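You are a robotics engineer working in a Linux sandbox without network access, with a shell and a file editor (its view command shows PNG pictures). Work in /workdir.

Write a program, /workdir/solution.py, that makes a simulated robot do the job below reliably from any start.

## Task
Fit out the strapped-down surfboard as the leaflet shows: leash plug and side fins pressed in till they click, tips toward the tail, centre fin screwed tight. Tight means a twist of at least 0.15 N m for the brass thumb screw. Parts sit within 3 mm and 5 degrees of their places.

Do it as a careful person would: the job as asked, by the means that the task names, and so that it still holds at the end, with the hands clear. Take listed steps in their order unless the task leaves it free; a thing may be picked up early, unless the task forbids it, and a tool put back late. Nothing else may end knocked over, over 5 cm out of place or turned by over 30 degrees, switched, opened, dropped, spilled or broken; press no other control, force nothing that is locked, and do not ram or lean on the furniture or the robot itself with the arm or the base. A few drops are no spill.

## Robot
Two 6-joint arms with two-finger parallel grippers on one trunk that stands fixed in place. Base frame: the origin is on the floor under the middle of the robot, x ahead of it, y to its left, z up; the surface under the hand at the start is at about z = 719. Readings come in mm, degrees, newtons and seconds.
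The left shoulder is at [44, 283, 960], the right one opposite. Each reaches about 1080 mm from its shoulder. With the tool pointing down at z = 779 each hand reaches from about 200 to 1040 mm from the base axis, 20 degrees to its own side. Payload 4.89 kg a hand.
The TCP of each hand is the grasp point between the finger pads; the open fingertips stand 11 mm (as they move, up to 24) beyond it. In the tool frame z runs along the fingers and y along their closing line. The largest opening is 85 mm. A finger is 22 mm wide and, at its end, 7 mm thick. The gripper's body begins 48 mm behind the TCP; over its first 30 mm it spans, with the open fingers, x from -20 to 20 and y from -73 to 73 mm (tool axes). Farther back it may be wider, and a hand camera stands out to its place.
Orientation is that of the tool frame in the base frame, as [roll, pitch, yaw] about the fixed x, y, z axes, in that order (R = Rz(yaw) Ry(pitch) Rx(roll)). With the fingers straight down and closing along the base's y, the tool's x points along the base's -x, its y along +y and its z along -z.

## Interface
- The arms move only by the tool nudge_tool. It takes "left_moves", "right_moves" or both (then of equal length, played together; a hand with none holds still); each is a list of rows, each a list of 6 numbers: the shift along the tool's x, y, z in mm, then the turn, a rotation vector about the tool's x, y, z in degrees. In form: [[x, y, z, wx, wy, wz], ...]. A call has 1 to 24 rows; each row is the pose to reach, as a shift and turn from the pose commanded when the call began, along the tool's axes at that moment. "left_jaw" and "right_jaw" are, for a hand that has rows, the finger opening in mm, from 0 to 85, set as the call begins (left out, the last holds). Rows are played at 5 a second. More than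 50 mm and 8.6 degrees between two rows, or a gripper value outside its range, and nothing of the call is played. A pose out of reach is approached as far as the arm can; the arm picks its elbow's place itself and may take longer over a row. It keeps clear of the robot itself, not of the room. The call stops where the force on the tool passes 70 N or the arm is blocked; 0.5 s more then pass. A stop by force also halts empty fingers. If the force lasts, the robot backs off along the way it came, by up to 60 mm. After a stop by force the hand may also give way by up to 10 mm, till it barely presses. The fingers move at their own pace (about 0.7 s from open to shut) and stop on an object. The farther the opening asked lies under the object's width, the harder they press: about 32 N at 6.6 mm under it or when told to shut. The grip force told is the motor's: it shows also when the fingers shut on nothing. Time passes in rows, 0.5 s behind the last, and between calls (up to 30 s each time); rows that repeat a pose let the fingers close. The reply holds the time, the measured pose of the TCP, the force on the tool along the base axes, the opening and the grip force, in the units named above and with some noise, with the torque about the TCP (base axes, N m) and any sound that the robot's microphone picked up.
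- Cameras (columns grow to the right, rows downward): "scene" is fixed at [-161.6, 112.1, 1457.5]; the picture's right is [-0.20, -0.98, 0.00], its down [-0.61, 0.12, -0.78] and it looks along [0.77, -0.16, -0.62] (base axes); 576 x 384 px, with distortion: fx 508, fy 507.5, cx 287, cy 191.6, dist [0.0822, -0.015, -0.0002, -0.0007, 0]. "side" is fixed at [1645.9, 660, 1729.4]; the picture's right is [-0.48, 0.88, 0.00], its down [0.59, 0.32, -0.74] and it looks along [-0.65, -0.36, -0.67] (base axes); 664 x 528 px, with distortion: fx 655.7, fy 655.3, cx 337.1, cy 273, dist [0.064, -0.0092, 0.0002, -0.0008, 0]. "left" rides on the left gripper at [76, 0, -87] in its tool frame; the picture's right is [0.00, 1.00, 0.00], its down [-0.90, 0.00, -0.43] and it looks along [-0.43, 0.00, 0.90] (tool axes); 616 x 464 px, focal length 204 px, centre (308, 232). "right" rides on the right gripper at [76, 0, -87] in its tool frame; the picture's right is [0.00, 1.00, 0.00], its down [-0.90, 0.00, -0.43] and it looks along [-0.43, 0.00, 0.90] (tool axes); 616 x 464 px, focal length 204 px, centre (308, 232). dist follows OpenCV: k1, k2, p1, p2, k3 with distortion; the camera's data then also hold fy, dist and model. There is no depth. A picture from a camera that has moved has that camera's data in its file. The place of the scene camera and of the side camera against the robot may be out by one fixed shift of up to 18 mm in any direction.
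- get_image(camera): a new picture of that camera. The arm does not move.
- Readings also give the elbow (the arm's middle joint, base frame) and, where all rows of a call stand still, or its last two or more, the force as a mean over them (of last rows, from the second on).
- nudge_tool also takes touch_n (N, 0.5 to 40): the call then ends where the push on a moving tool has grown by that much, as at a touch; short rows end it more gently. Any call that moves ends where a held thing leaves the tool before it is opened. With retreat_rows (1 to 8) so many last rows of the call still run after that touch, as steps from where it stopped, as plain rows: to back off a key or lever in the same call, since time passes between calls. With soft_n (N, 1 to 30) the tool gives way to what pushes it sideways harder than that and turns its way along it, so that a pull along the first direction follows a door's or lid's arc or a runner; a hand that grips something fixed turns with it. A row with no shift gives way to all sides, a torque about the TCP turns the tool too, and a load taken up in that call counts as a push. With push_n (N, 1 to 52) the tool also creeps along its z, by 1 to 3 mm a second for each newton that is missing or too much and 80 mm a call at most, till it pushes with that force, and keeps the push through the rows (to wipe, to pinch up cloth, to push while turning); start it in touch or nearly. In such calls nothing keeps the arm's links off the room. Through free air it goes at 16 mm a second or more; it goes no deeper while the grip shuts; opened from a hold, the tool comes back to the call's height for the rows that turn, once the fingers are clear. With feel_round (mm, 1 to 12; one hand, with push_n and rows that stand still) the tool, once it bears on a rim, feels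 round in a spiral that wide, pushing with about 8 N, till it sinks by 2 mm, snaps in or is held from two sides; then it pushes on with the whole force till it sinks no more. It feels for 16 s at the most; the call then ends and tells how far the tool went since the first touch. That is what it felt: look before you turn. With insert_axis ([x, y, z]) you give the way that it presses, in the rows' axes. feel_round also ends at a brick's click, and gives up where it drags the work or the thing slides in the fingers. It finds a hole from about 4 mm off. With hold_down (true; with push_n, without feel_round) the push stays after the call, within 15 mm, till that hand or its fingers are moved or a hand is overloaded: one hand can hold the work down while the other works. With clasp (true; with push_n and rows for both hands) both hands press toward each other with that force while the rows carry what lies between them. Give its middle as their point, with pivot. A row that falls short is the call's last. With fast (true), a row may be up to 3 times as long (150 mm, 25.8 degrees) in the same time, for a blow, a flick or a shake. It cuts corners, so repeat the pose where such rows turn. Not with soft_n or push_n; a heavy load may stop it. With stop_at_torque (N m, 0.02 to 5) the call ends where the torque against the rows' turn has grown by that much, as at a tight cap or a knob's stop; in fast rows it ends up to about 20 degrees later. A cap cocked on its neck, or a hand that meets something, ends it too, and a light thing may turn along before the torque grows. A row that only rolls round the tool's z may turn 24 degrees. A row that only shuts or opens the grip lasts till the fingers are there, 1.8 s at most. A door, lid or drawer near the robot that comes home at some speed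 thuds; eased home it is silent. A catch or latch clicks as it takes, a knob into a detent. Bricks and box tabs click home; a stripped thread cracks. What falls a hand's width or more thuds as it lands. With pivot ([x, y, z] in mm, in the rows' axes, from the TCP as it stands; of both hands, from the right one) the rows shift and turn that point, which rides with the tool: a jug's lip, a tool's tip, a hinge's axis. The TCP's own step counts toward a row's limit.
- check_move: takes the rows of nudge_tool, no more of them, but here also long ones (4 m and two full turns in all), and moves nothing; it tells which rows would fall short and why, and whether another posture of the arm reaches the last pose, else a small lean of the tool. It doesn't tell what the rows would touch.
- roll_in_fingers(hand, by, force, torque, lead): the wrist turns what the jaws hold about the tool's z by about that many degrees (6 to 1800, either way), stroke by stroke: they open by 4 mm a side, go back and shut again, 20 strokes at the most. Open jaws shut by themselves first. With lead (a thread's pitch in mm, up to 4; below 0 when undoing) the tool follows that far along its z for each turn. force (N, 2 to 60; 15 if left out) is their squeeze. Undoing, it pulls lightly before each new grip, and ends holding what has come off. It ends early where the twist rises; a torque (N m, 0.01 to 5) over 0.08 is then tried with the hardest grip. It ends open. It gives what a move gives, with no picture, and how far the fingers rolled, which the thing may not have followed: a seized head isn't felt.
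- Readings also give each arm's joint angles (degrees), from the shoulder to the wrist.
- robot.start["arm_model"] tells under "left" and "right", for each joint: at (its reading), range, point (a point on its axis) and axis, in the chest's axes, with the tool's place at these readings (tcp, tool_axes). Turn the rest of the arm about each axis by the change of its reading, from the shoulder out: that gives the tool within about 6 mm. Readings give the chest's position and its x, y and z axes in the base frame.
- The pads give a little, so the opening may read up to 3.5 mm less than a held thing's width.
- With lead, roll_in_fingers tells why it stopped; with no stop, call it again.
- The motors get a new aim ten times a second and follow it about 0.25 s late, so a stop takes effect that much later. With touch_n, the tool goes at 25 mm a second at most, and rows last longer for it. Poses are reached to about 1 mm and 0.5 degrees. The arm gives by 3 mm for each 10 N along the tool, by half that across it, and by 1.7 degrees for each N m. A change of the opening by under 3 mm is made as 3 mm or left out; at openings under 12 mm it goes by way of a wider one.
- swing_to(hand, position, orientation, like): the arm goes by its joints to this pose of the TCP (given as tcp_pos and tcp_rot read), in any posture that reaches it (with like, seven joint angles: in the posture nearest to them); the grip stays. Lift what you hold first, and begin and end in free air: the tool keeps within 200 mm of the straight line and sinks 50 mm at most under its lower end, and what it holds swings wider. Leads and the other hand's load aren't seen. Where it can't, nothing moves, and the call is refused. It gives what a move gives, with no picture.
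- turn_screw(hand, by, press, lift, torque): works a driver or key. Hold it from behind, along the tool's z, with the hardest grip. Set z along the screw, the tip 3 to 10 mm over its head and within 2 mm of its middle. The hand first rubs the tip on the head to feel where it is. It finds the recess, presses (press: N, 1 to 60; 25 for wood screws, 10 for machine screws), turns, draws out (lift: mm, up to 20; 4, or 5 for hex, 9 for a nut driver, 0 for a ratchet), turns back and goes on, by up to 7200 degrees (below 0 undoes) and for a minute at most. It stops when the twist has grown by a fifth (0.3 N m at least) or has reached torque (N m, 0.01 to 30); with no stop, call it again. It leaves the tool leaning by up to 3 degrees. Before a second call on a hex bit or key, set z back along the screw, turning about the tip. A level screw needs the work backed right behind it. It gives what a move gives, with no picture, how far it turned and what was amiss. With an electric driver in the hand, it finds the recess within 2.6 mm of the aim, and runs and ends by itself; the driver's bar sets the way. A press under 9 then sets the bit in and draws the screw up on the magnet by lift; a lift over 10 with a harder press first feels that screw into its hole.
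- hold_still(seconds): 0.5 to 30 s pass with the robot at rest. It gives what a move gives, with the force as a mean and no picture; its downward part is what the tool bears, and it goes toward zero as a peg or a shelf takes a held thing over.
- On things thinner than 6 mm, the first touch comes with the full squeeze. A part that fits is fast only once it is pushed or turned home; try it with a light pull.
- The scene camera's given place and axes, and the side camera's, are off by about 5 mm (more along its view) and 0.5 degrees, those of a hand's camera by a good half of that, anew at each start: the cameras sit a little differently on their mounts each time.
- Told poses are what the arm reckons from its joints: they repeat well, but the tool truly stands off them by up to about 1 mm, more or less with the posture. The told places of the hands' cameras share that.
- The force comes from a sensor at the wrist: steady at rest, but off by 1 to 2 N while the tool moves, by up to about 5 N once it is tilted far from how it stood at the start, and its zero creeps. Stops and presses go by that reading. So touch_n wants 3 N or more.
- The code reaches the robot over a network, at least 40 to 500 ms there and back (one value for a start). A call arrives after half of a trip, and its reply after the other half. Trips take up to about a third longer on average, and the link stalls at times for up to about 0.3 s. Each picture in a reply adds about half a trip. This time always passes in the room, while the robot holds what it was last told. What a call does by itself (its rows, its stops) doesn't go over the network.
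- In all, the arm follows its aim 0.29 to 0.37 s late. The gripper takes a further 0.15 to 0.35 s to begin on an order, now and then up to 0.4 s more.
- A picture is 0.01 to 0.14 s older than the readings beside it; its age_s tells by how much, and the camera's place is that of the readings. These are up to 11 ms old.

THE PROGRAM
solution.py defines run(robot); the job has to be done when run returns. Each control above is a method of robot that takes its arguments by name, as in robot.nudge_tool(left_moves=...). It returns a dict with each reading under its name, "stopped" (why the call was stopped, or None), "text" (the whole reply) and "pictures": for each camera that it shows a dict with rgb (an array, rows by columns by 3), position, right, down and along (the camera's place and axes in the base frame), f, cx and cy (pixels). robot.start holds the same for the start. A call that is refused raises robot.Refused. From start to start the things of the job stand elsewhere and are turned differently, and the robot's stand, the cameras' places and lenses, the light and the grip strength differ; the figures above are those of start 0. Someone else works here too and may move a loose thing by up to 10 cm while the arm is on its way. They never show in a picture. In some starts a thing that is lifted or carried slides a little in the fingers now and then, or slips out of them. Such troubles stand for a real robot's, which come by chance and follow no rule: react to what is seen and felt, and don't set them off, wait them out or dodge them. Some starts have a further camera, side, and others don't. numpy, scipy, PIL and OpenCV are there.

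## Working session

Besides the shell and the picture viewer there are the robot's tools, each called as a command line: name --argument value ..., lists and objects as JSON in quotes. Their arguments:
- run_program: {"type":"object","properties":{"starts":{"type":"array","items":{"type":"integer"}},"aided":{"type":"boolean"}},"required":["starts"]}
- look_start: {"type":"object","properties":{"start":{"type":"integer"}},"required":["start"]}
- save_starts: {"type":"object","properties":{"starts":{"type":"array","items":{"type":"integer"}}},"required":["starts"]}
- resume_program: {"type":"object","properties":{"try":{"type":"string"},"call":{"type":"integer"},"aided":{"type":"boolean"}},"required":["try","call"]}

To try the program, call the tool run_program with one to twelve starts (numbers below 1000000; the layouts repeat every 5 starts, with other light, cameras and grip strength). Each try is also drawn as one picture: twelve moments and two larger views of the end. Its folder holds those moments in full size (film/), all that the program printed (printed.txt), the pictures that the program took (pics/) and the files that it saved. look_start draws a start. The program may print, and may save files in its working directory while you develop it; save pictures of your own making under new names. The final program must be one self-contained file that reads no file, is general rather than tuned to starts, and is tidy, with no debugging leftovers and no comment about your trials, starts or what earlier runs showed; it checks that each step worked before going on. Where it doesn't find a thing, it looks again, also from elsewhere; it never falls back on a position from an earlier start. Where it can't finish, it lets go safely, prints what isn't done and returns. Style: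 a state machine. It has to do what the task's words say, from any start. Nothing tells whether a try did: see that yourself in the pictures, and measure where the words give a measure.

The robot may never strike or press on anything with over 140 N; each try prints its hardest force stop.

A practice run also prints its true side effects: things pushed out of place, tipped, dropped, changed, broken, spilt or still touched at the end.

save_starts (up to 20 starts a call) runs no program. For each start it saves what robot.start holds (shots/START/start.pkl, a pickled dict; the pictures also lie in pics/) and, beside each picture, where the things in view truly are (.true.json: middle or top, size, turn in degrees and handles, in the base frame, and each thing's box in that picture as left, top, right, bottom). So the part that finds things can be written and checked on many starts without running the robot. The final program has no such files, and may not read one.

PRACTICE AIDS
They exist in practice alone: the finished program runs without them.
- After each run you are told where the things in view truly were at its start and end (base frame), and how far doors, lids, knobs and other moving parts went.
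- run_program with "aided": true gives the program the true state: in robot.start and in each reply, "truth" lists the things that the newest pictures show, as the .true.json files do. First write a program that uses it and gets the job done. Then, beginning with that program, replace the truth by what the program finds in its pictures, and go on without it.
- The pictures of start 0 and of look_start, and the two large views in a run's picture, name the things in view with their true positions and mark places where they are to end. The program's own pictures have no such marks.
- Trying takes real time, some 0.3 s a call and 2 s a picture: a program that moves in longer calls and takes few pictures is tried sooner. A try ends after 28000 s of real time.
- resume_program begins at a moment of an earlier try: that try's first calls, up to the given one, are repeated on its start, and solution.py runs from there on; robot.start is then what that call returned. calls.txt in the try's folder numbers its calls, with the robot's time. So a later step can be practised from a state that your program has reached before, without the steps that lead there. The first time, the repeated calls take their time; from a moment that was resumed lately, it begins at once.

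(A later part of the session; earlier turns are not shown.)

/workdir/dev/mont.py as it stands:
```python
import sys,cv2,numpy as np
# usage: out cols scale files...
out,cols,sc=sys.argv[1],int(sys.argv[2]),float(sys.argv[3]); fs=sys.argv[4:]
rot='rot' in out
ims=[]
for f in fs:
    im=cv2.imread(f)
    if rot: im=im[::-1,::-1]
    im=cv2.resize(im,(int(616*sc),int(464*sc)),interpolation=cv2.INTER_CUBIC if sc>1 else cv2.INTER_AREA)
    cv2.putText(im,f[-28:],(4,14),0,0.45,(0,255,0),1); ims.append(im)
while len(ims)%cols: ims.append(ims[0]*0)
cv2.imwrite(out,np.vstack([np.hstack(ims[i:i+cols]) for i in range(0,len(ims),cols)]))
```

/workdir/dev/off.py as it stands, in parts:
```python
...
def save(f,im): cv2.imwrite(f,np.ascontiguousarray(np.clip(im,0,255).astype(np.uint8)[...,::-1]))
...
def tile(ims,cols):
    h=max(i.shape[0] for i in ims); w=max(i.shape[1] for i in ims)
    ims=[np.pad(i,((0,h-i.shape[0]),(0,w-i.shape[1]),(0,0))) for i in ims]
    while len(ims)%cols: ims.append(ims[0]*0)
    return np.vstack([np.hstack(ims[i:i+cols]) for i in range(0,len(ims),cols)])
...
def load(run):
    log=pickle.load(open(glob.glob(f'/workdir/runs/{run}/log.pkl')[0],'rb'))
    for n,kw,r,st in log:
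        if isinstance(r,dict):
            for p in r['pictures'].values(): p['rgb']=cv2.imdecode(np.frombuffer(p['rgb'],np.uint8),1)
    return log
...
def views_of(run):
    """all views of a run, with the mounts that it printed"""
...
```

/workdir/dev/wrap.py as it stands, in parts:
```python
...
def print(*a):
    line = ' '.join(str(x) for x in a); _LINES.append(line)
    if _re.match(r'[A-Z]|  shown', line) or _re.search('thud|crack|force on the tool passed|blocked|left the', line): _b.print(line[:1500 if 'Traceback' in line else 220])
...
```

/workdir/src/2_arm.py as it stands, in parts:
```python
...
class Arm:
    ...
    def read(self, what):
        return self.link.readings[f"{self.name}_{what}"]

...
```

run_program --starts '[20,21,22,23,24,25,26,27,28,29,30,31]' --aided true

```text
start 20: the program ran to its end; ended at 711 s after 253 calls; force stops 0; side effects: none; picture: runs/013_start20/film.png
truly, at the start (base frame, mm): teal centre fin middle [439.0, -121.0, 798.0], turned -129.0 degrees; orange side fin middle [386.0, -103.0, 787.0], turned -129.0 degrees; orange side fin middle [510.0, -203.0, 787.0], turned -129.0 degrees; yellow side fin middle [346.0, -68.0, 776.0], turned -129.0 degrees; yellow side fin middle [470.0, -168.0, 776.0], turned -129.0 degrees; brass thumb screw middle [415.0, 11.0, 741.0], turned -129.0 degrees; red leash plug middle [465.0, -30.0, 746.0], turned -133.0 degrees; leaflet middle [791.0, -195.0, 852.0], turned -130.0 degrees
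truly, at the end (base frame, mm): teal centre fin middle [787.0, 201.0, 869.0], turned -129.0 degrees; orange side fin middle [852.0, 107.0, 812.0], turned -128.0 degrees; orange side fin middle [509.0, -203.0, 787.0], turned -129.0 degrees; yellow side fin middle [378.0, -51.0, 799.0], turned -120.0 degrees; yellow side fin middle [470.0, -168.0, 776.0], turned -129.0 degrees; brass thumb screw middle [837.0, 262.0, 813.0], turned -129.0 degrees; red leash plug middle [711.0, 106.0, 803.0], turned -130.0 degrees
3 109.52   2.63] 1.0 91 [-2.37  6.63]
      #166 nudge_tool ['stopped in row 5 (left hand): the held thing left the tool; the commanded pose is now the measured one']
CARRY: the part slipped out of the left hand
Lost at orange side fin [346.11  36.57  54.44]
Lies [-90.53 109.52   2.63] 1.0 91 [-2.37  6.63]
Lies [366.27  38.25 -22.37] 0.0 0 [-86.37  40.63]
Lies [-90.53 109.52   2.63] 1.0 91 [-2.37  6.63]
Lies [366.27  38.25 -22.37] 0.0 0 [-86.37  40.63]
      #185 nudge_tool ['heard: thud', 'stopped in row 7 (left hand): the held thing left the tool; the commanded pose is now the measured one']
CARRY: the part slipped out of the left hand
Lost at yellow side fin [ 356.28 -172.64  145.74]
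Lies [ 330.67 -159.23  -10.37] 9.0 38 [-83.37  63.63]
Lies [363.64 -14.09 -33.37] 0.0 0 [-86.37  19.63]
Lies [ 330.67 -159.23  -10.37] 9.0 38 [-83.37  63.63]
Lies [363.64 -14.09 -33.37] 0.0 0 [-86.37  19.63]
SEARCH: the left arm fell short by 971 mm
Lost at yellow side fin [ 356.28 -172.64  145.74]
Lies [ 330.67 -159.23  -10.37] 9.0 38 [-83.37  63.63]
Lies [363.64 -14.09 -33.37] 0.0 0 [-86.37  19.63]
Lies [ 330.67 -159.23  -10.37] 9.0 38 [-83.37  63.63]
Lies [363.64 -14.09 -33.37] 0.0 0 [-86.37  19.63]
SEARCH: the left arm fell short by 971 mm
Lost at yellow side fin [ 356.28 -172.64  145.74]
Lies [ 330.67 -159.23  -10.37] 9.0 38 [-83.37  63.63]
Lies [363.64 -14.09 -33.37] 0.0 0 [-86.37  19.63]
Lies [ 330.67 -159.23  -10.37] 9.0 38 [-83.37  63.63]
Lies [363.64 -14.09 -33.37] 0.0 0 [-86.37  19.63]
SEARCH: the left arm fell short by 971 mm
Lost at yellow side fin [ 356.28 -172.64  145.74]
Lies [ 330.67 -159.23  -10.37] 9.0 38 [-83.37  63.63]
Lies [363.64 -14.09 -33.37] 0.0 0 [-86.37  19.63]
Lies [ 330.67 -159.23  -10.37] 9.0 38 [-83.37  63.63]
Lies [363.64 -14.09 -33.37] 0.0 0 [-86.37  19.63]
SEARCH: the left arm fell short by 972 mm
Lost at yellow side fin [ 356.28 -172.64  145.74]
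Lies [ 330.67 -159.23  -10.37] 9.0 38 [-83.37  63.63]
Lies [363.64 -14.09 -33.37] 0.0 0 [-86.37  19.63]
Lies [ 330.67 -159.23  -10.37] 9.0 38 [-83.37  63.63]
Lies [363.64 -14.09 -33.37] 0.0 0 [-86.37  19.63]
SEARCH: the left arm fell short by 971 mm
Lost at yellow side fin [ 356.28 -172.64  145.74]
Lies [ 330.67 -159.23  -10.37] 9.0 38 [-83.37  63.63]
Lies [363.64 -14.09 -33.37] 0.0 0 [-86.37  19.63]
Lies [ 330.67 -159.23  -10.37] 9.0 38 [-83.37  63.63]
Lies [363.64 -14.09 -33.37] 0.0 0 [-86.37  19.63]
SEARCH: the left arm fell short by 969 mm
Not done: far rear fin, near rear fin
snaps 1 tight 1

start 21: the program ran to its end; ended at 808 s after 312 calls; force stops 0; side effects: none; picture: runs/013_start21/film.png
truly, at the start (base frame, mm): teal centre fin middle [485.0, -61.0, 794.0], turned -122.0 degrees; orange side fin middle [429.0, -50.0, 783.0], turned -122.0 degrees; orange side fin middle [564.0, -134.0, 783.0], turned -122.0 degrees; yellow side fin middle [386.0, -20.0, 773.0], turned -122.0 degrees; yellow side fin middle [521.0, -104.0, 773.0], turned -122.0 degrees; brass thumb screw middle [444.0, 67.0, 737.0], turned -122.0 degrees; red leash plug middle [494.0, 32.0, 743.0], turned -117.0 degrees; leaflet middle [876.0, -130.0, 848.0], turned -108.0 degrees
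truly, at the end (base frame, mm): teal centre fin middle [791.0, 300.0, 866.0], turned -122.0 degrees; orange side fin middle [994.0, 370.0, 855.0], turned -122.0 degrees; orange side fin middle [792.0, 446.0, 808.0], turned -137.0 degrees; yellow side fin middle [894.0, 258.0, 845.0], turned -122.0 degrees; yellow side fin middle [708.0, 374.0, 845.0], turned -122.0 degrees; brass thumb screw middle [833.0, 367.0, 809.0], turned -133.0 degrees; red leash plug middle [727.0, 196.0, 800.0], turned -121.0 degrees; truck hanger middle [258.0, -737.0, 795.0], turned -122.0 degrees; leaflet middle [580.0, -878.0, 848.0], turned -122.0 degrees
PRESS_FIN: the orange side fin did not go home
      #222 nudge_tool ['heard: thud', 'stopped in row 7 (left hand): the held thing left the tool; the commanded pose is now the measured one']
SHOW: the part slipped out of the left hand
Lost at orange side fin [-299.02 -135.52  233.97]
Lies [-246.7   -77.01    2.16] -15.0 91 [-1.84  7.16]
Lies [-246.7   -77.01    2.16] -15.0 91 [-1.84  7.16]
INSPECT: the yellow side fin is not seen in its place
Lost at yellow side fin [-150.  110.    0.]
Lies [-141.53  109.23   39.16] 0.0 0 [-13.84  92.16]
Lies [363.26 -14.7  -32.84] 0.0 0 [-85.84  20.16]
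Lies [-141.53  109.23   39.16] 0.0 0 [-13.84  92.16]
Lies [363.26 -14.7  -32.84] 0.0 0 [-85.84  20.16]
All parts are fitted.
snaps 5 tight 1

start 22: the program ran to its end; ended at 830 s after 303 calls; force stops 0; side effects: none; picture: runs/013_start22/film.png
truly, at the start (base frame, mm): teal centre fin middle [708.0, -456.0, 804.0], turned -99.0 degrees; orange side fin middle [653.0, -467.0, 793.0], turned -99.0 degrees; orange side fin middle [810.0, -492.0, 793.0], turned -99.0 degrees; yellow side fin middle [601.0, -457.0, 782.0], turned -99.0 degrees; yellow side fin middle [758.0, -481.0, 782.0], turned -99.0 degrees; brass thumb screw middle [621.0, -354.0, 746.0], turned -99.0 degrees; red leash plug middle [678.0, -368.0, 752.0], turned -101.0 degrees
truly, at the end (base frame, mm): teal centre fin middle [848.0, -4.0, 875.0], turned -99.0 degrees; orange side fin middle [1008.0, 140.0, 865.0], turned -99.0 degrees; orange side fin middle [741.0, 182.0, 865.0], turned -99.0 degrees; yellow side fin middle [960.0, -2.0, 854.0], turned -99.0 degrees; yellow side fin middle [743.0, 32.0, 854.0], turned -99.0 degrees; brass thumb screw middle [861.0, 75.0, 818.0], turned -100.0 degrees; red leash plug middle [830.0, -124.0, 809.0], turned -100.0 degrees
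INSPECT: the yellow side fin is not seen in its place
Lost at yellow side fin [-150.  110.    0.]
Lies [-140.14  110.18   38.54] 0.0 0 [-14.46  91.54]
Lies [363.71 -17.83 -33.46] 0.0 0 [-86.46  19.54]
Lies [-140.14  110.18   38.54] 0.0 0 [-14.46  91.54]
Lies [363.71 -17.83 -33.46] 0.0 0 [-86.46  19.54]
All parts are fitted.
snaps 5 tight 1

start 23: the program ran to its end; ended at 608 s after 291 calls; force stops 0; side effects: fin screw on the floor; picture: runs/013_start23/film.png
truly, at the start (base frame, mm): teal centre fin middle [665.0, -516.0, 801.0], turned -104.0 degrees; orange side fin middle [608.0, -522.0, 790.0], turned -104.0 degrees; orange side fin middle [763.0, -560.0, 790.0], turned -104.0 degrees; yellow side fin middle [557.0, -507.0, 779.0], turned -104.0 degrees; yellow side fin middle [712.0, -545.0, 779.0], turned -104.0 degrees; brass thumb screw middle [586.0, -406.0, 743.0], turned -104.0 degrees; red leash plug middle [645.0, -427.0, 749.0], turned -110.0 degrees
truly, at the end (base frame, mm): teal centre fin middle [843.0, -77.0, 872.0], turned -104.0 degrees; orange side fin middle [1015.0, 52.0, 862.0], turned -104.0 degrees; orange side fin middle [753.0, 117.0, 862.0], turned -104.0 degrees; yellow side fin middle [558.0, -507.0, 779.0], turned -104.0 degrees; yellow side fin middle [742.0, -32.0, 851.0], turned -104.0 degrees; brass thumb screw middle [-544.0, -142.0, 10.0], turned 43.0 degrees; red leash plug middle [815.0, -196.0, 806.0], turned -103.0 degrees
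      #110 nudge_tool ['heard: thud, thud', 'stopped in row 5 (right hand): the held thing left the tool; the commanded pose is now the measured one']
CARRY: the part slipped out of the right hand
      #111 hold_still ['heard: thud']
Lost at thumb screw [ 259.23 -170.74   96.62]
Lies [  274.88 -1331.12  -801.81] 147.0 62 [-819.81 -782.81]
Lies [  274.88 -1331.12  -801.81] 147.0 62 [-819.81 -782.81]
      #250 nudge_tool ['stopped in row 6 (right hand): the held thing left the tool; the commanded pose is now the measured one']
CARRY: the part slipped out of the right hand
Lost at yellow side fin [ 354.71 -172.08   76.78]
Lies [ 363.61 -173.65  -32.81] 0.0 0 [-85.81  20.19]
Lies [363.38 -15.03 -32.81] 0.0 0 [-85.81  20.19]
Lies [ 363.61 -173.65  -32.81] 0.0 0 [-85.81  20.19]
Lies [363.38 -15.03 -32.81] 0.0 0 [-85.81  20.19]
All parts are fitted.
snaps 4 tight 0

start 24: the program ran to its end; ended at 723 s after 271 calls; force stops 0; side effects: none; picture: runs/013_start24/film.png
truly, at the start (base frame, mm): teal centre fin middle [462.0, -69.0, 797.0], turned -121.0 degrees; orange side fin middle [406.0, -59.0, 786.0], turned -121.0 degrees; orange side fin middle [543.0, -140.0, 786.0], turned -121.0 degrees; yellow side fin middle [362.0, -30.0, 775.0], turned -121.0 degrees; yellow side fin middle [498.0, -111.0, 775.0], turned -121.0 degrees; brass thumb screw middle [419.0, 59.0, 739.0], turned -121.0 degrees; red leash plug middle [456.0, 25.0, 745.0], turned -123.0 degrees
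truly, at the end (base frame, mm): teal centre fin middle [760.0, 299.0, 868.0], turned -121.0 degrees; orange side fin middle [962.0, 373.0, 858.0], turned -121.0 degrees; orange side fin middle [729.0, 511.0, 858.0], turned -121.0 degrees; yellow side fin middle [865.0, 259.0, 847.0], turned -121.0 degrees; yellow side fin middle [675.0, 371.0, 847.0], turned -121.0 degrees; brass thumb screw middle [801.0, 367.0, 811.0], turned -123.0 degrees; red leash plug middle [698.0, 194.0, 802.0], turned -121.0 degrees; truck hanger middle [249.0, -749.0, 798.0], turned -121.0 degrees; leaflet middle [574.0, -884.0, 851.0], turned -121.0 degrees
INSPECT: the yellow side fin is not seen in its place
Lost at yellow side fin [-150.  110.    0.]
Lies [-142.07  109.42   38.78] 0.0 0 [-14.22  91.78]
Lies [364.16 -14.32 -33.22] 0.0 0 [-86.22  19.78]
Lies [-142.07  109.42   38.78] 0.0 0 [-14.22  91.78]
Lies [364.16 -14.32 -33.22] 0.0 0 [-86.22  19.78]
All parts are fitted.
snaps 5 tight 1

start 25: the program ran to its end; ended at 692 s after 262 calls; force stops 0; side effects: none; picture: runs/013_start25/film.png
truly, at the start (base frame, mm): teal centre fin middle [439.0, -121.0, 798.0], turned -129.0 degrees; orange side fin middle [386.0, -103.0, 787.0], turned -129.0 degrees; orange side fin middle [510.0, -203.0, 787.0], turned -129.0 degrees; yellow side fin middle [346.0, -68.0, 776.0], turned -129.0 degrees; yellow side fin middle [470.0, -168.0, 776.0], turned -129.0 degrees; brass thumb screw middle [415.0, 11.0, 741.0], turned -129.0 degrees; red leash plug middle [465.0, -30.0, 746.0], turned -133.0 degrees; leaflet middle [791.0, -195.0, 852.0], turned -130.0 degrees
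truly, at the end (base frame, mm): teal centre fin middle [787.0, 201.0, 869.0], turned -129.0 degrees; orange side fin middle [997.0, 246.0, 859.0], turned -129.0 degrees; orange side fin middle [786.0, 415.0, 859.0], turned -129.0 degrees; yellow side fin middle [885.0, 147.0, 848.0], turned -129.0 degrees; yellow side fin middle [713.0, 285.0, 848.0], turned -129.0 degrees; brass thumb screw middle [837.0, 262.0, 813.0], turned -131.0 degrees; red leash plug middle [710.0, 106.0, 803.0], turned -128.0 degrees
All parts are fitted.
snaps 5 tight 1

start 26: the program ran to its end; ended at 742 s after 274 calls; force stops 0; side effects: none; picture: runs/013_start26/film.png
truly, at the start (base frame, mm): teal centre fin middle [485.0, -61.0, 794.0], turned -122.0 degrees; orange side fin middle [429.0, -50.0, 783.0], turned -122.0 degrees; orange side fin middle [564.0, -134.0, 783.0], turned -122.0 degrees; yellow side fin middle [386.0, -20.0, 773.0], turned -122.0 degrees; yellow side fin middle [521.0, -104.0, 773.0], turned -122.0 degrees; brass thumb screw middle [444.0, 67.0, 737.0], turned -122.0 degrees; red leash plug middle [494.0, 32.0, 743.0], turned -117.0 degrees; leaflet middle [876.0, -130.0, 848.0], turned -108.0 degrees
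truly, at the end (base frame, mm): teal centre fin middle [791.0, 300.0, 866.0], turned -122.0 degrees; orange side fin middle [994.0, 370.0, 855.0], turned -122.0 degrees; orange side fin middle [765.0, 513.0, 855.0], turned -122.0 degrees; yellow side fin middle [894.0, 258.0, 845.0], turned -122.0 degrees; yellow side fin middle [708.0, 374.0, 845.0], turned -122.0 degrees; brass thumb screw middle [833.0, 367.0, 809.0], turned -133.0 degrees; red leash plug middle [727.0, 196.0, 800.0], turned -122.0 degrees; truck hanger middle [258.0, -737.0, 795.0], turned -122.0 degrees; leaflet middle [580.0, -878.0, 848.0], turned -122.0 degrees
INSPECT: the yellow side fin is not seen in its place
Lost at yellow side fin [-150.  110.    0.]
Lies [-140.75  109.51   39.11] 0.0 0 [-13.89  92.11]
Lies [363.69 -15.85 -32.89] 0.0 0 [-85.89  20.11]
Lies [-140.75  109.51   39.11] 0.0 0 [-13.89  92.11]
Lies [363.69 -15.85 -32.89] 0.0 0 [-85.89  20.11]
All parts are fitted.
snaps 5 tight 1

start 27: the program ran to its end; ended at 946 s after 312 calls; force stops 0; side effects: none; picture: runs/013_start27/film.png
truly, at the start (base frame, mm): teal centre fin middle [708.0, -456.0, 804.0], turned -99.0 degrees; orange side fin middle [653.0, -467.0, 793.0], turned -99.0 degrees; orange side fin middle [810.0, -492.0, 793.0], turned -99.0 degrees; yellow side fin middle [601.0, -457.0, 782.0], turned -99.0 degrees; yellow side fin middle [758.0, -481.0, 782.0], turned -99.0 degrees; brass thumb screw middle [621.0, -354.0, 746.0], turned -99.0 degrees; red leash plug middle [678.0, -368.0, 752.0], turned -101.0 degrees
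truly, at the end (base frame, mm): teal centre fin middle [848.0, -4.0, 875.0], turned -99.0 degrees; orange side fin middle [1007.0, 140.0, 865.0], turned -99.0 degrees; orange side fin middle [741.0, 182.0, 865.0], turned -99.0 degrees; yellow side fin middle [960.0, -2.0, 854.0], turned -99.0 degrees; yellow side fin middle [743.0, 32.0, 854.0], turned -99.0 degrees; brass thumb screw middle [861.0, 75.0, 818.0], turned -101.0 degrees; red leash plug middle [830.0, -124.0, 809.0], turned -97.0 degrees
ENTER: the orange side fin does not go in
  shown [ -0.74   0.   -16.27  -0.     1.27  -0.  ] 0.78 69 E[ 536.9    0.2 1082.1] y-0.2 t8.4 f1011.7 T[ 536    0 1081] y0 t10 f1007
INSPECT: the yellow side fin is not seen in its place
Lost at yellow side fin [-150.  110.    0.]
Lies [-140.91  110.65   39.32] 0.0 0 [-13.68  92.32]
Lies [363.44 -15.38 -32.68] 0.0 0 [-85.68  20.32]
Lies [-140.91  110.65   39.32] 0.0 0 [-13.68  92.32]
Lies [363.44 -15.38 -32.68] 0.0 0 [-85.68  20.32]
All parts are fitted.
snaps 5 tight 1

start 28: the program ran to its end; ended at 969 s after 344 calls; force stops 0; side effects: none; picture: runs/013_start28/film.png
truly, at the start (base frame, mm): teal centre fin middle [665.0, -516.0, 801.0], turned -104.0 degrees; orange side fin middle [608.0, -522.0, 790.0], turned -104.0 degrees; orange side fin middle [763.0, -560.0, 790.0], turned -104.0 degrees; yellow side fin middle [557.0, -507.0, 779.0], turned -104.0 degrees; yellow side fin middle [712.0, -545.0, 779.0], turned -104.0 degrees; brass thumb screw middle [586.0, -406.0, 743.0], turned -104.0 degrees; red leash plug middle [645.0, -427.0, 749.0], turned -110.0 degrees
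truly, at the end (base frame, mm): teal centre fin middle [844.0, -78.0, 872.0], turned -104.0 degrees; orange side fin middle [1015.0, 52.0, 862.0], turned -104.0 degrees; orange side fin middle [753.0, 117.0, 862.0], turned -104.0 degrees; yellow side fin middle [955.0, -85.0, 851.0], turned -104.0 degrees; yellow side fin middle [742.0, -32.0, 851.0], turned -104.0 degrees; brass thumb screw middle [863.0, 0.0, 815.0], turned -102.0 degrees; red leash plug middle [689.0, -384.0, 731.0], turned -23.0 degrees
      #48 nudge_tool ['heard: thud', 'stopped in row 6 (right hand): the held thing left the tool; the commanded pose is now the measured one']
CARRY: the part slipped out of the right hand
Lost at leash plug [209.76 -85.31  57.89]
Lies [213.08 -75.55 -80.12] 81.0 180 [-89.12 -71.12]
Lies [213.08 -75.55 -80.12] 81.0 180 [-89.12 -71.12]
ENTER: the teal centre fin does not go in
  shown [ 5.05  0.   -0.96  0.   -5.12  0.  ] 0.76 88 E[ 508.    -0.6 1090.5] y-0.1 t5.1 f1008.1 T[ 507   -1 1089] y0 t6 f1005
ENTER: the teal centre fin does not go in
  shown [  2.82   0.   -12.78  -0.    -2.95   0.  ] 0.78 91 E[ 509.5    0.8 1076.9] y-0.3 t8.0 f990.5 T[ 509    1 1076] y-1 t9 f987
INSPECT: the yellow side fin is not seen in its place
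Lost at yellow side fin [-150.  110.    0.]
Lies [-141.42  110.17   39.88] 0.0 0 [-13.12  92.88]
Lies [363.72 -14.26 -32.12] 0.0 0 [-85.12  20.88]
Lies [-141.42  110.17   39.88] 0.0 0 [-13.12  92.88]
Lies [363.72 -14.26 -32.12] 0.0 0 [-85.12  20.88]
All parts are fitted.
snaps 4 tight 1

start 29: the program ran to its end; ended at 726 s after 270 calls; force stops 0; side effects: none; picture: runs/013_start29/film.png
truly, at the start (base frame, mm): teal centre fin middle [462.0, -69.0, 797.0], turned -121.0 degrees; orange side fin middle [406.0, -59.0, 786.0], turned -121.0 degrees; orange side fin middle [543.0, -140.0, 786.0], turned -121.0 degrees; yellow side fin middle [362.0, -30.0, 775.0], turned -121.0 degrees; yellow side fin middle [498.0, -111.0, 775.0], turned -121.0 degrees; brass thumb screw middle [419.0, 59.0, 739.0], turned -121.0 degrees; red leash plug middle [456.0, 25.0, 745.0], turned -123.0 degrees; leaflet middle [903.0, -42.0, 851.0], turned -106.0 degrees
truly, at the end (base frame, mm): teal centre fin middle [760.0, 298.0, 868.0], turned -121.0 degrees; orange side fin middle [961.0, 373.0, 858.0], turned -121.0 degrees; orange side fin middle [729.0, 511.0, 858.0], turned -121.0 degrees; yellow side fin middle [865.0, 259.0, 847.0], turned -121.0 degrees; yellow side fin middle [675.0, 371.0, 847.0], turned -121.0 degrees; brass thumb screw middle [801.0, 367.0, 811.0], turned -121.0 degrees; red leash plug middle [698.0, 194.0, 802.0], turned -120.0 degrees; truck hanger middle [249.0, -749.0, 798.0], turned -121.0 degrees; leaflet middle [574.0, -884.0, 851.0], turned -121.0 degrees
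INSPECT: the yellow side fin is not seen in its place
Lost at yellow side fin [-150.  110.    0.]
Lies [-140.57  110.38   39.02] 0.0 0 [-13.98  92.02]
Lies [364.53 -17.96 -32.98] 0.0 0 [-85.98  20.02]
Lies [-140.57  110.38   39.02] 0.0 0 [-13.98  92.02]
Lies [364.53 -17.96 -32.98] 0.0 0 [-85.98  20.02]
All parts are fitted.
snaps 5 tight 1

start 30: the program ran to its end; ended at 752 s after 260 calls; force stops 0; side effects: none; picture: runs/013_start30/film.png
truly, at the start (base frame, mm): teal centre fin middle [439.0, -121.0, 798.0], turned -129.0 degrees; orange side fin middle [386.0, -103.0, 787.0], turned -129.0 degrees; orange side fin middle [510.0, -203.0, 787.0], turned -129.0 degrees; yellow side fin middle [346.0, -68.0, 776.0], turned -129.0 degrees; yellow side fin middle [470.0, -168.0, 776.0], turned -129.0 degrees; brass thumb screw middle [415.0, 11.0, 741.0], turned -129.0 degrees; red leash plug middle [465.0, -30.0, 746.0], turned -133.0 degrees; leaflet middle [791.0, -195.0, 852.0], turned -130.0 degrees
truly, at the end (base frame, mm): teal centre fin middle [787.0, 200.0, 869.0], turned -129.0 degrees; orange side fin middle [997.0, 246.0, 859.0], turned -129.0 degrees; orange side fin middle [786.0, 415.0, 859.0], turned -129.0 degrees; yellow side fin middle [885.0, 147.0, 848.0], turned -129.0 degrees; yellow side fin middle [713.0, 285.0, 848.0], turned -129.0 degrees; brass thumb screw middle [837.0, 262.0, 813.0], turned -129.0 degrees; red leash plug middle [710.0, 106.0, 803.0], turned -128.0 degrees
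All parts are fitted.
snaps 5 tight 1

start 31: the program ran to its end; ended at 792 s after 301 calls; force stops 0; side effects: none; picture: runs/013_start31/film.png
truly, at the start (base frame, mm): teal centre fin middle [485.0, -61.0, 794.0], turned -122.0 degrees; orange side fin middle [429.0, -50.0, 783.0], turned -122.0 degrees; orange side fin middle [564.0, -134.0, 783.0], turned -122.0 degrees; yellow side fin middle [386.0, -20.0, 773.0], turned -122.0 degrees; yellow side fin middle [521.0, -104.0, 773.0], turned -122.0 degrees; brass thumb screw middle [444.0, 67.0, 737.0], turned -122.0 degrees; red leash plug middle [494.0, 32.0, 743.0], turned -117.0 degrees; leaflet middle [876.0, -130.0, 848.0], turned -108.0 degrees
truly, at the end (base frame, mm): teal centre fin middle [791.0, 299.0, 866.0], turned -122.0 degrees; orange side fin middle [994.0, 370.0, 855.0], turned -122.0 degrees; orange side fin middle [562.0, -138.0, 789.0], turned -122.0 degrees; yellow side fin middle [894.0, 258.0, 845.0], turned -122.0 degrees; yellow side fin middle [708.0, 374.0, 845.0], turned -122.0 degrees; brass thumb screw middle [833.0, 367.0, 809.0], turned -125.0 degrees; red leash plug middle [727.0, 196.0, 799.0], turned -121.0 degrees; truck hanger middle [258.0, -737.0, 795.0], turned -122.0 degrees; leaflet middle [580.0, -878.0, 848.0], turned -122.0 degrees
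      #176 nudge_tool ['stopped in row 6 (left hand): the held thing left the tool; the commanded pose is now the measured one']
CARRY: the part slipped out of the left hand
Lost at orange side fin [328.82  29.4   55.32]
Lies [370.85  32.31 -17.18] 1.0 9 [-90.18  54.82]
Lies [370.85  32.31 -17.18] 1.0 9 [-90.18  54.82]
INSPECT: the yellow side fin is not seen in its place
Lost at yellow side fin [-150.  110.    0.]
Lies [-140.7   108.32   38.82] 0.0 0 [-14.18  91.82]
Lies [363.78 -16.87 -33.18] 0.0 0 [-86.18  19.82]
Lies [-140.7   108.32   38.82] 0.0 0 [-14.18  91.82]
Lies [363.78 -16.87 -33.18] 0.0 0 [-86.18  19.82]
All parts are fitted.
snaps 4 tight 1
```

```bash
cd /workdir && grep -n -B48 'did not go home' runs/013_start21/dbg.txt | cut -c1-150 | grep -v 'press \[' ; grep -h 'seated yellow' runs/013_start2[246]/dbg.txt | cut -c1-150; python3 - <<'E'
import pickle
s=pickle.load(open('shots/0/start.pkl','rb'))
for k,v in s['arm_model']['left'].items(): print(k,v)
E
```

```text
131-== #171 t=513 carry
132-  expect E[764.9 512.1 888.9] y-122.1 t0.1 f825.7 4.3 T[765 513 875] y-122 t0 f811
133-  board near [ 0.49 -1.01 -0.01  0.    0.    0.13] 1.0 43
134-== #175 t=522 enter
135-   aim [0. 0.] -2.0 at [0.24 0.36] -2.4 F [0.26 0.11 0.17]
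136-   aim [0. 0.] -0.5 at [0.18 0.44] -2.0 F [0.32 0.03 3.17]
137-   aim [0.  0.7] -0.3 at [0.18 0.44] -2.0 F [0.24 0.1  3.48]
138-   aim [0.  1.4] -0.1 at [0.23 0.62] -1.9 F [ 0.79 -2.24  5.23]
139-   aim [0 0] -0.5 at [0.56 0.21] -2.0 F [-0.59  0.4   2.88]
140-   aim [ 0.  -0.7] -0.1 at [0.09 0.16] -1.9 F [0.61 1.27 4.71]
141-   aim [ 0.  -1.4] -0.3 at [0.13 0.  ] -2.0 F [-0.25  2.85  2.79]
142-   aim [ 0.  -2.1] 0.0 at [ 0.12 -0.36] -2.0 F [-0.21  3.08  4.55]
143-   aim [ 0.  -2.8] -0.1 at [ 0.09 -0.49] -1.9 F [-0.17  3.22  4.62]
144-   aim [0.  0.7] -0.3 at [0.37 0.18] -1.9 F [ 0.25 -0.72  3.8 ]
145-   aim [0.  2.1] -0.3 at [0.36 0.59] -1.8 F [ 0.07 -2.56  3.9 ]
146-   aim [0.  2.8] -0.2 at [0.32 0.74] -1.7 F [ 0.19 -3.39  5.18]
147-   aim [0 0] -0.6 at [0.31 0.2 ] -2.0 F [-0.16  0.55  3.14]
148-   aim [1.8 0.7] -0.3 at [0.77 0.49] -2.0 F [-2.71 -0.44  2.96]
149-   aim [1.8 1.4] -0.0 at [0.79 0.72] -1.8 F [-1.93 -1.59  4.72]
150-   aim [1.8 0. ] -0.2 at [0.88 0.34] -1.9 F [-2.31  0.67  2.83]
151-   aim [ 1.8 -0.7] 0.1 at [0.91 0.26] -1.8 F [-2.17  1.21  4.25]
152-   aim [ 1.8 -1.4] 0.0 at [ 1.02 -0.02] -1.7 F [-3.33  2.47  4.36]
153-   aim [ 1.8 -2.1] -0.1 at [ 1.44 -0.73] -1.8 F [-3.03  3.6   4.68]
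154-   aim [ 1.8 -2.8] -0.3 at [ 1.36 -0.78] -1.8 F [-2.99  3.44  4.7 ]
155-   aim [1.8 0.7] -0.5 at [0.95 0.34] -1.7 F [-2.33 -0.29  2.85]
156-   aim [1.8 2.1] -0.1 at [0.93 0.69] -1.7 F [-2.47 -1.36  2.54]
157-   aim [1.8 2.8] 0.3 at [1.54 1.01] -1.2 F [-1.96 -3.08  4.43]
158-   aim [1.8 0. ] 0.2 at [1.61 0.49] -1.6 F [-1.67  0.31  2.62]
159-      #201 nudge_tool ['heard: snap']
160-   aim [-1.8  0.7] 0.6 at [0.61 0.22] -0.6 F [ 3.07 -1.83  5.56]
161-   aim [-1.8  1.4] 0.1 at [0.55 0.27] -0.7 F [ 3.26 -1.95  5.43]
162-   aim [-1.8  0. ] -0.3 at [0.52 0.13] -0.7 F [3.   0.52 2.59]
163-   aim [-1.8 -0.7] 0.1 at [0.52 0.28] -0.7 F [5.01 2.08 4.42]
164-   aim [-1.8 -1.4] -0.0 at [0.42 0.34] -0.7 F [3.07 4.23 3.77]
165-   aim [-1.8 -2.1] 0.1 at [0.48 0.41] -0.7 F [4.72 6.13 3.62]
166-== #207 t=576 press_fin
167-      #208 nudge_tool ["stopped in row 4 (left hand): the force on the tool changed by as much as was asked; the commanded pose now lies on the ro
168-   deep (array([-1.04, -1.42]), np.float64(-0.7604781078253158)) [-2.4  -1.97  1.8 ]
179:PRESS_FIN: the orange side fin did not go home
  seated yellow side fin [-0.  0.  0.  0.  0.  0.] 0.0 0 [  -0.22 -149.94   60.18] T[960  -2 854] y-99 t0 f801
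  seated yellow side fin [ 0.  0.  0.  0.  0. -0.] 0.0 0 [  -0.22 -149.93   60.17] T[960  -2 854] y-99 t0 f801
  seated yellow side fin [-0.3   0.06  0.68  0.02  0.01  0.  ] 0.85 40 [  25. -125.   60.] T[743  32 854] y-99 t0 f801
  seated yellow side fin [ 0. -0.  0.  0.  0.  0.] 0.0 0 [  -0.33 -149.5    60.3 ] T[865 259 847] y-121 t0 f794
  seated yellow side fin [0. 0. 0. 0. 0. 0.] 0.0 0 [  -0.3  -149.48   60.25] T[865 259 847] y-121 t0 f794
  seated yellow side fin [0. 0. 0. 0. 0. 0.] 0.0 0 [  0.31 150.66  60.32] T[675 371 847] y-121 t0 f794
  seated yellow side fin [ 0.34  0.03  0.61  0.04 -0.33 -0.  ] 0.85 40 [  24.27 -124.21   60.02] T[675 371 847] y-121 t0 f794
  seated yellow side fin [ 0.  0.  0.  0.  0. -0.] 0.0 0 [  -0.52 -150.16   60.03] T[894 258 845] y-122 t0 f792
  seated yellow side fin [-0.  0.  0.  0.  0. -0.] 0.0 0 [  -0.51 -150.15   60.04] T[894 258 845] y-122 t0 f792
  seated yellow side fin [ 0.  0.  0.  0.  0. -0.] 0.0 0 [ -0.51 149.68  59.81] T[708 374 845] y-122 t0 f792
  seated yellow side fin [ 0.33  0.08  0.6   0.02 -0.06 -0.  ] 0.83 39 [  24.94 -124.94   59.56] T[708 374 845] y-122 t0 f792
at [6.46, 17.08, 0.0, 91.94, 109.07, 90.01, 6.42]
range [[-170.0, 170.0], [-95.0, 112.0], [0.0, 0.0], [2.0, 164.0], [-66.0, 273.0], [-170.0, 170.0], [-175.0, 175.0]]
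point [[60.0, 420.0, 0.0], [44.5, 282.9, 0.0], [44.5, 282.9, 0.0], [183.2, 399.0, 406.3], [551.5, 357.3, 278.5], [537.2, 231.1, 278.5], [636.7, 219.8, 178.6]]
axis [[0.0, 0.0, -1.0], [0.1126, 0.9936, 0.0], [0.0, 0.0, 0.0], [0.1126, 0.9936, 0.0], [-0.1126, -0.9936, 0.0], [0.9936, -0.1126, 0.0009], [-0.0009, -0.0001, 1.0]]
slides [False, False, False, False, False, False, False]
tcp [636.8, 219.8, 36.6]
tool_axes [[-1.0, 0.0007, -0.0009], [0.0007, 1.0, 0.0001], [0.0009, 0.0001, -1.0]]
```

```bash
cd /workdir && cat > dev/t6.py <<'E'
exec(open('/workdir/dev/off.py').read())
ims=[]
for run,ks in (('013_start20',(0,6,7)),('013_start31',(0,)),('013_start28',(1,)),('013_start21',(0,))):
    V,B,log=views_of(run)
    vs=[v for v in V.values() if v.state=='search' and v.arm]
    for k in ks: ims.append(vs[k].rgb[:400])
save('pics/a.png',tile(ims,3))
E
python3 dev/t6.py
```

```text
(no output)
```

View /workdir/pics/a.png

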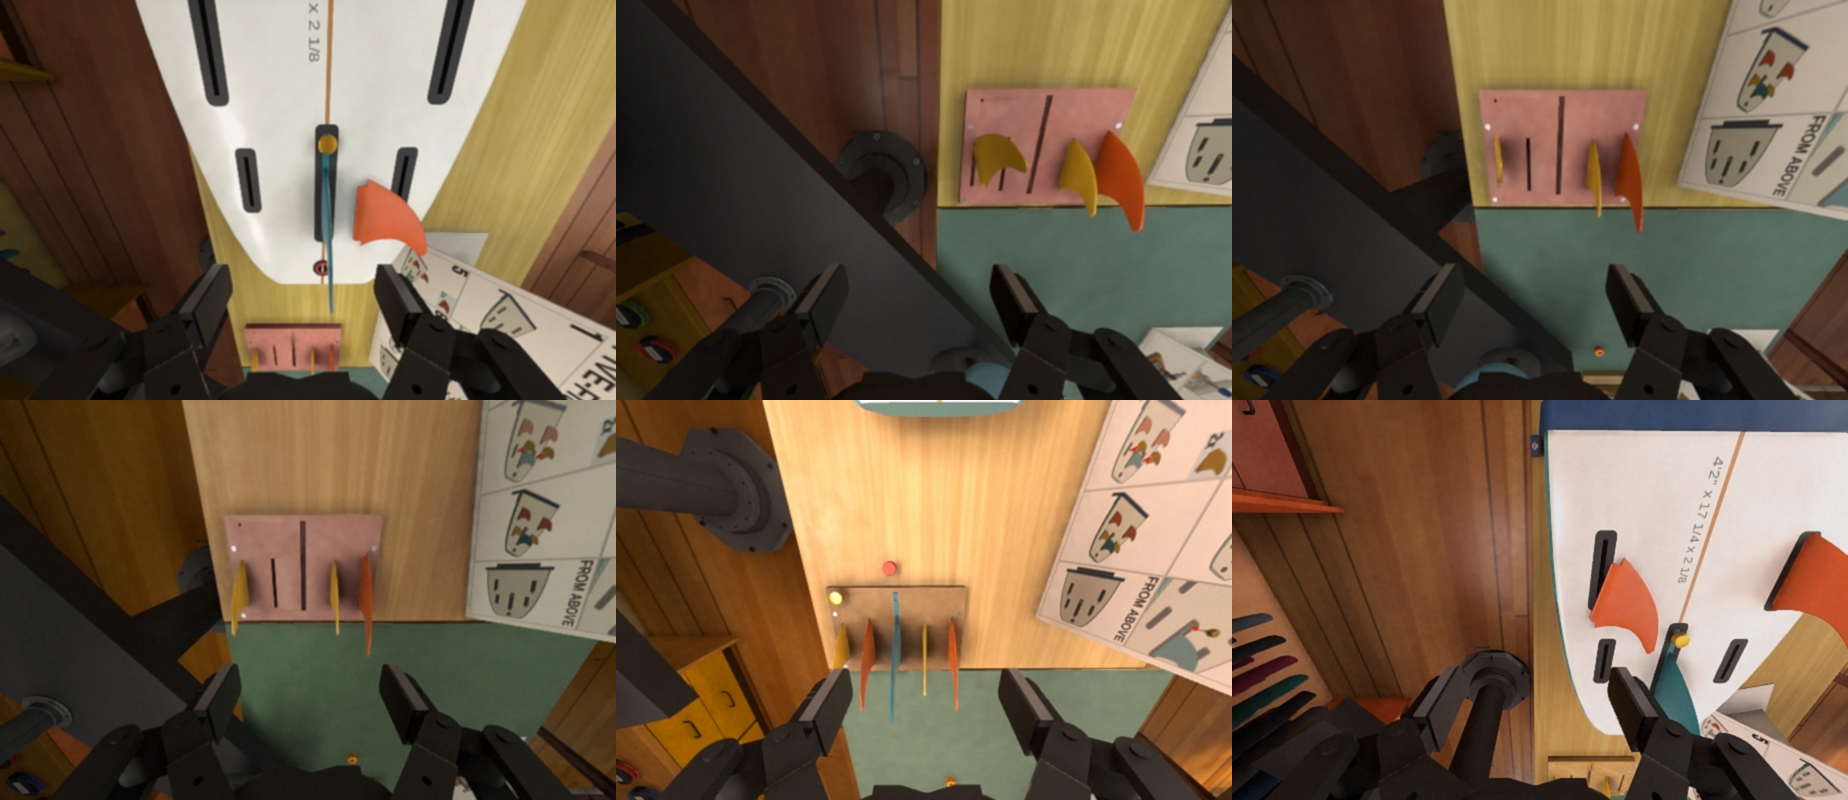

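```bash
cd /workdir && python3 - <<'E'
import pickle,numpy as np
np.set_printoptions(precision=2,suppress=True)
for i in range(20):
    s=pickle.load(open(f'shots/{i}/start.pkl','rb')); p=s['pictures']['scene']; h=s['pictures']['left']
    print(i,np.array(p['position']).round(),np.array(p['along']),round(p['f']),p['rgb'].shape[:2],'side' in s['pictures'],round(h['f']),h['rgb'].shape[:2])
E
python3 dev/mont.py pics/a.png 5 0.6 $(for i in 0 1 2 3 4 5 6 7 8 9 10 11 12 13 14; do echo shots/$i/pics/000_scene.png; done)
```

```text
0 [-162.  112. 1458.] [ 0.77 -0.16 -0.62] 508 (384, 576) True 204 (464, 616)
1 [ 223. 1326. 1578.] [ 0.35 -0.78 -0.51] 508 (384, 576) True 204 (464, 616)
2 [1412. -250. 1689.] [-0.61  0.17 -0.78] 430 (384, 576) True 204 (464, 616)
3 [ 257. -697. 1610.] [ 0.5   0.44 -0.74] 401 (384, 576) True 204 (464, 616)
4 [ 320.  888. 1611.] [ 0.32 -0.62 -0.72] 425 (384, 576) True 204 (464, 616)
5 [ 921. 1015. 1405.] [-0.14 -0.84 -0.52] 483 (384, 576) True 204 (464, 616)
6 [1158. -181. 1682.] [-0.41  0.4  -0.82] 428 (384, 576) True 204 (464, 616)
7 [ 469.  664. 1534.] [ 0.36 -0.7  -0.62] 466 (384, 576) True 204 (464, 616)
8 [ 674.  423. 1749.] [ 0.15 -0.56 -0.82] 432 (384, 576) True 204 (464, 616)
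9 [ 419.  924. 1625.] [ 0.25 -0.65 -0.72] 430 (384, 576) True 204 (464, 616)
10 [ 914.  933. 1525.] [-0.15 -0.77 -0.62] 490 (384, 576) True 204 (464, 616)
11 [ 509. 1090. 1426.] [ 0.22 -0.8  -0.56] 430 (384, 576) True 204 (464, 616)
12 [ 456. -813. 1538.] [ 0.33  0.64 -0.69] 388 (384, 576) True 204 (464, 616)
13 [ 355. -834. 1520.] [ 0.43  0.59 -0.68] 388 (384, 576) True 204 (464, 616)
14 [ 492. 1070. 1470.] [ 0.2  -0.78 -0.59] 430 (384, 576) True 204 (464, 616)
15 [ -19. -215. 1484.] [ 0.68  0.32 -0.66] 389 (384, 576) True 204 (464, 616)
16 [ 593. 1117. 1404.] [ 0.16 -0.84 -0.52] 436 (384, 576) True 204 (464, 616)
17 [ 500. -891. 1529.] [ 0.26  0.71 -0.65] 416 (384, 576) True 204 (464, 616)
18 [ 600.  610. 1611.] [ 0.22 -0.7  -0.68] 483 (384, 576) True 204 (464, 616)
19 [ -80. -152. 1464.] [ 0.73  0.3  -0.62] 424 (384, 576) True 204 (464, 616)
```

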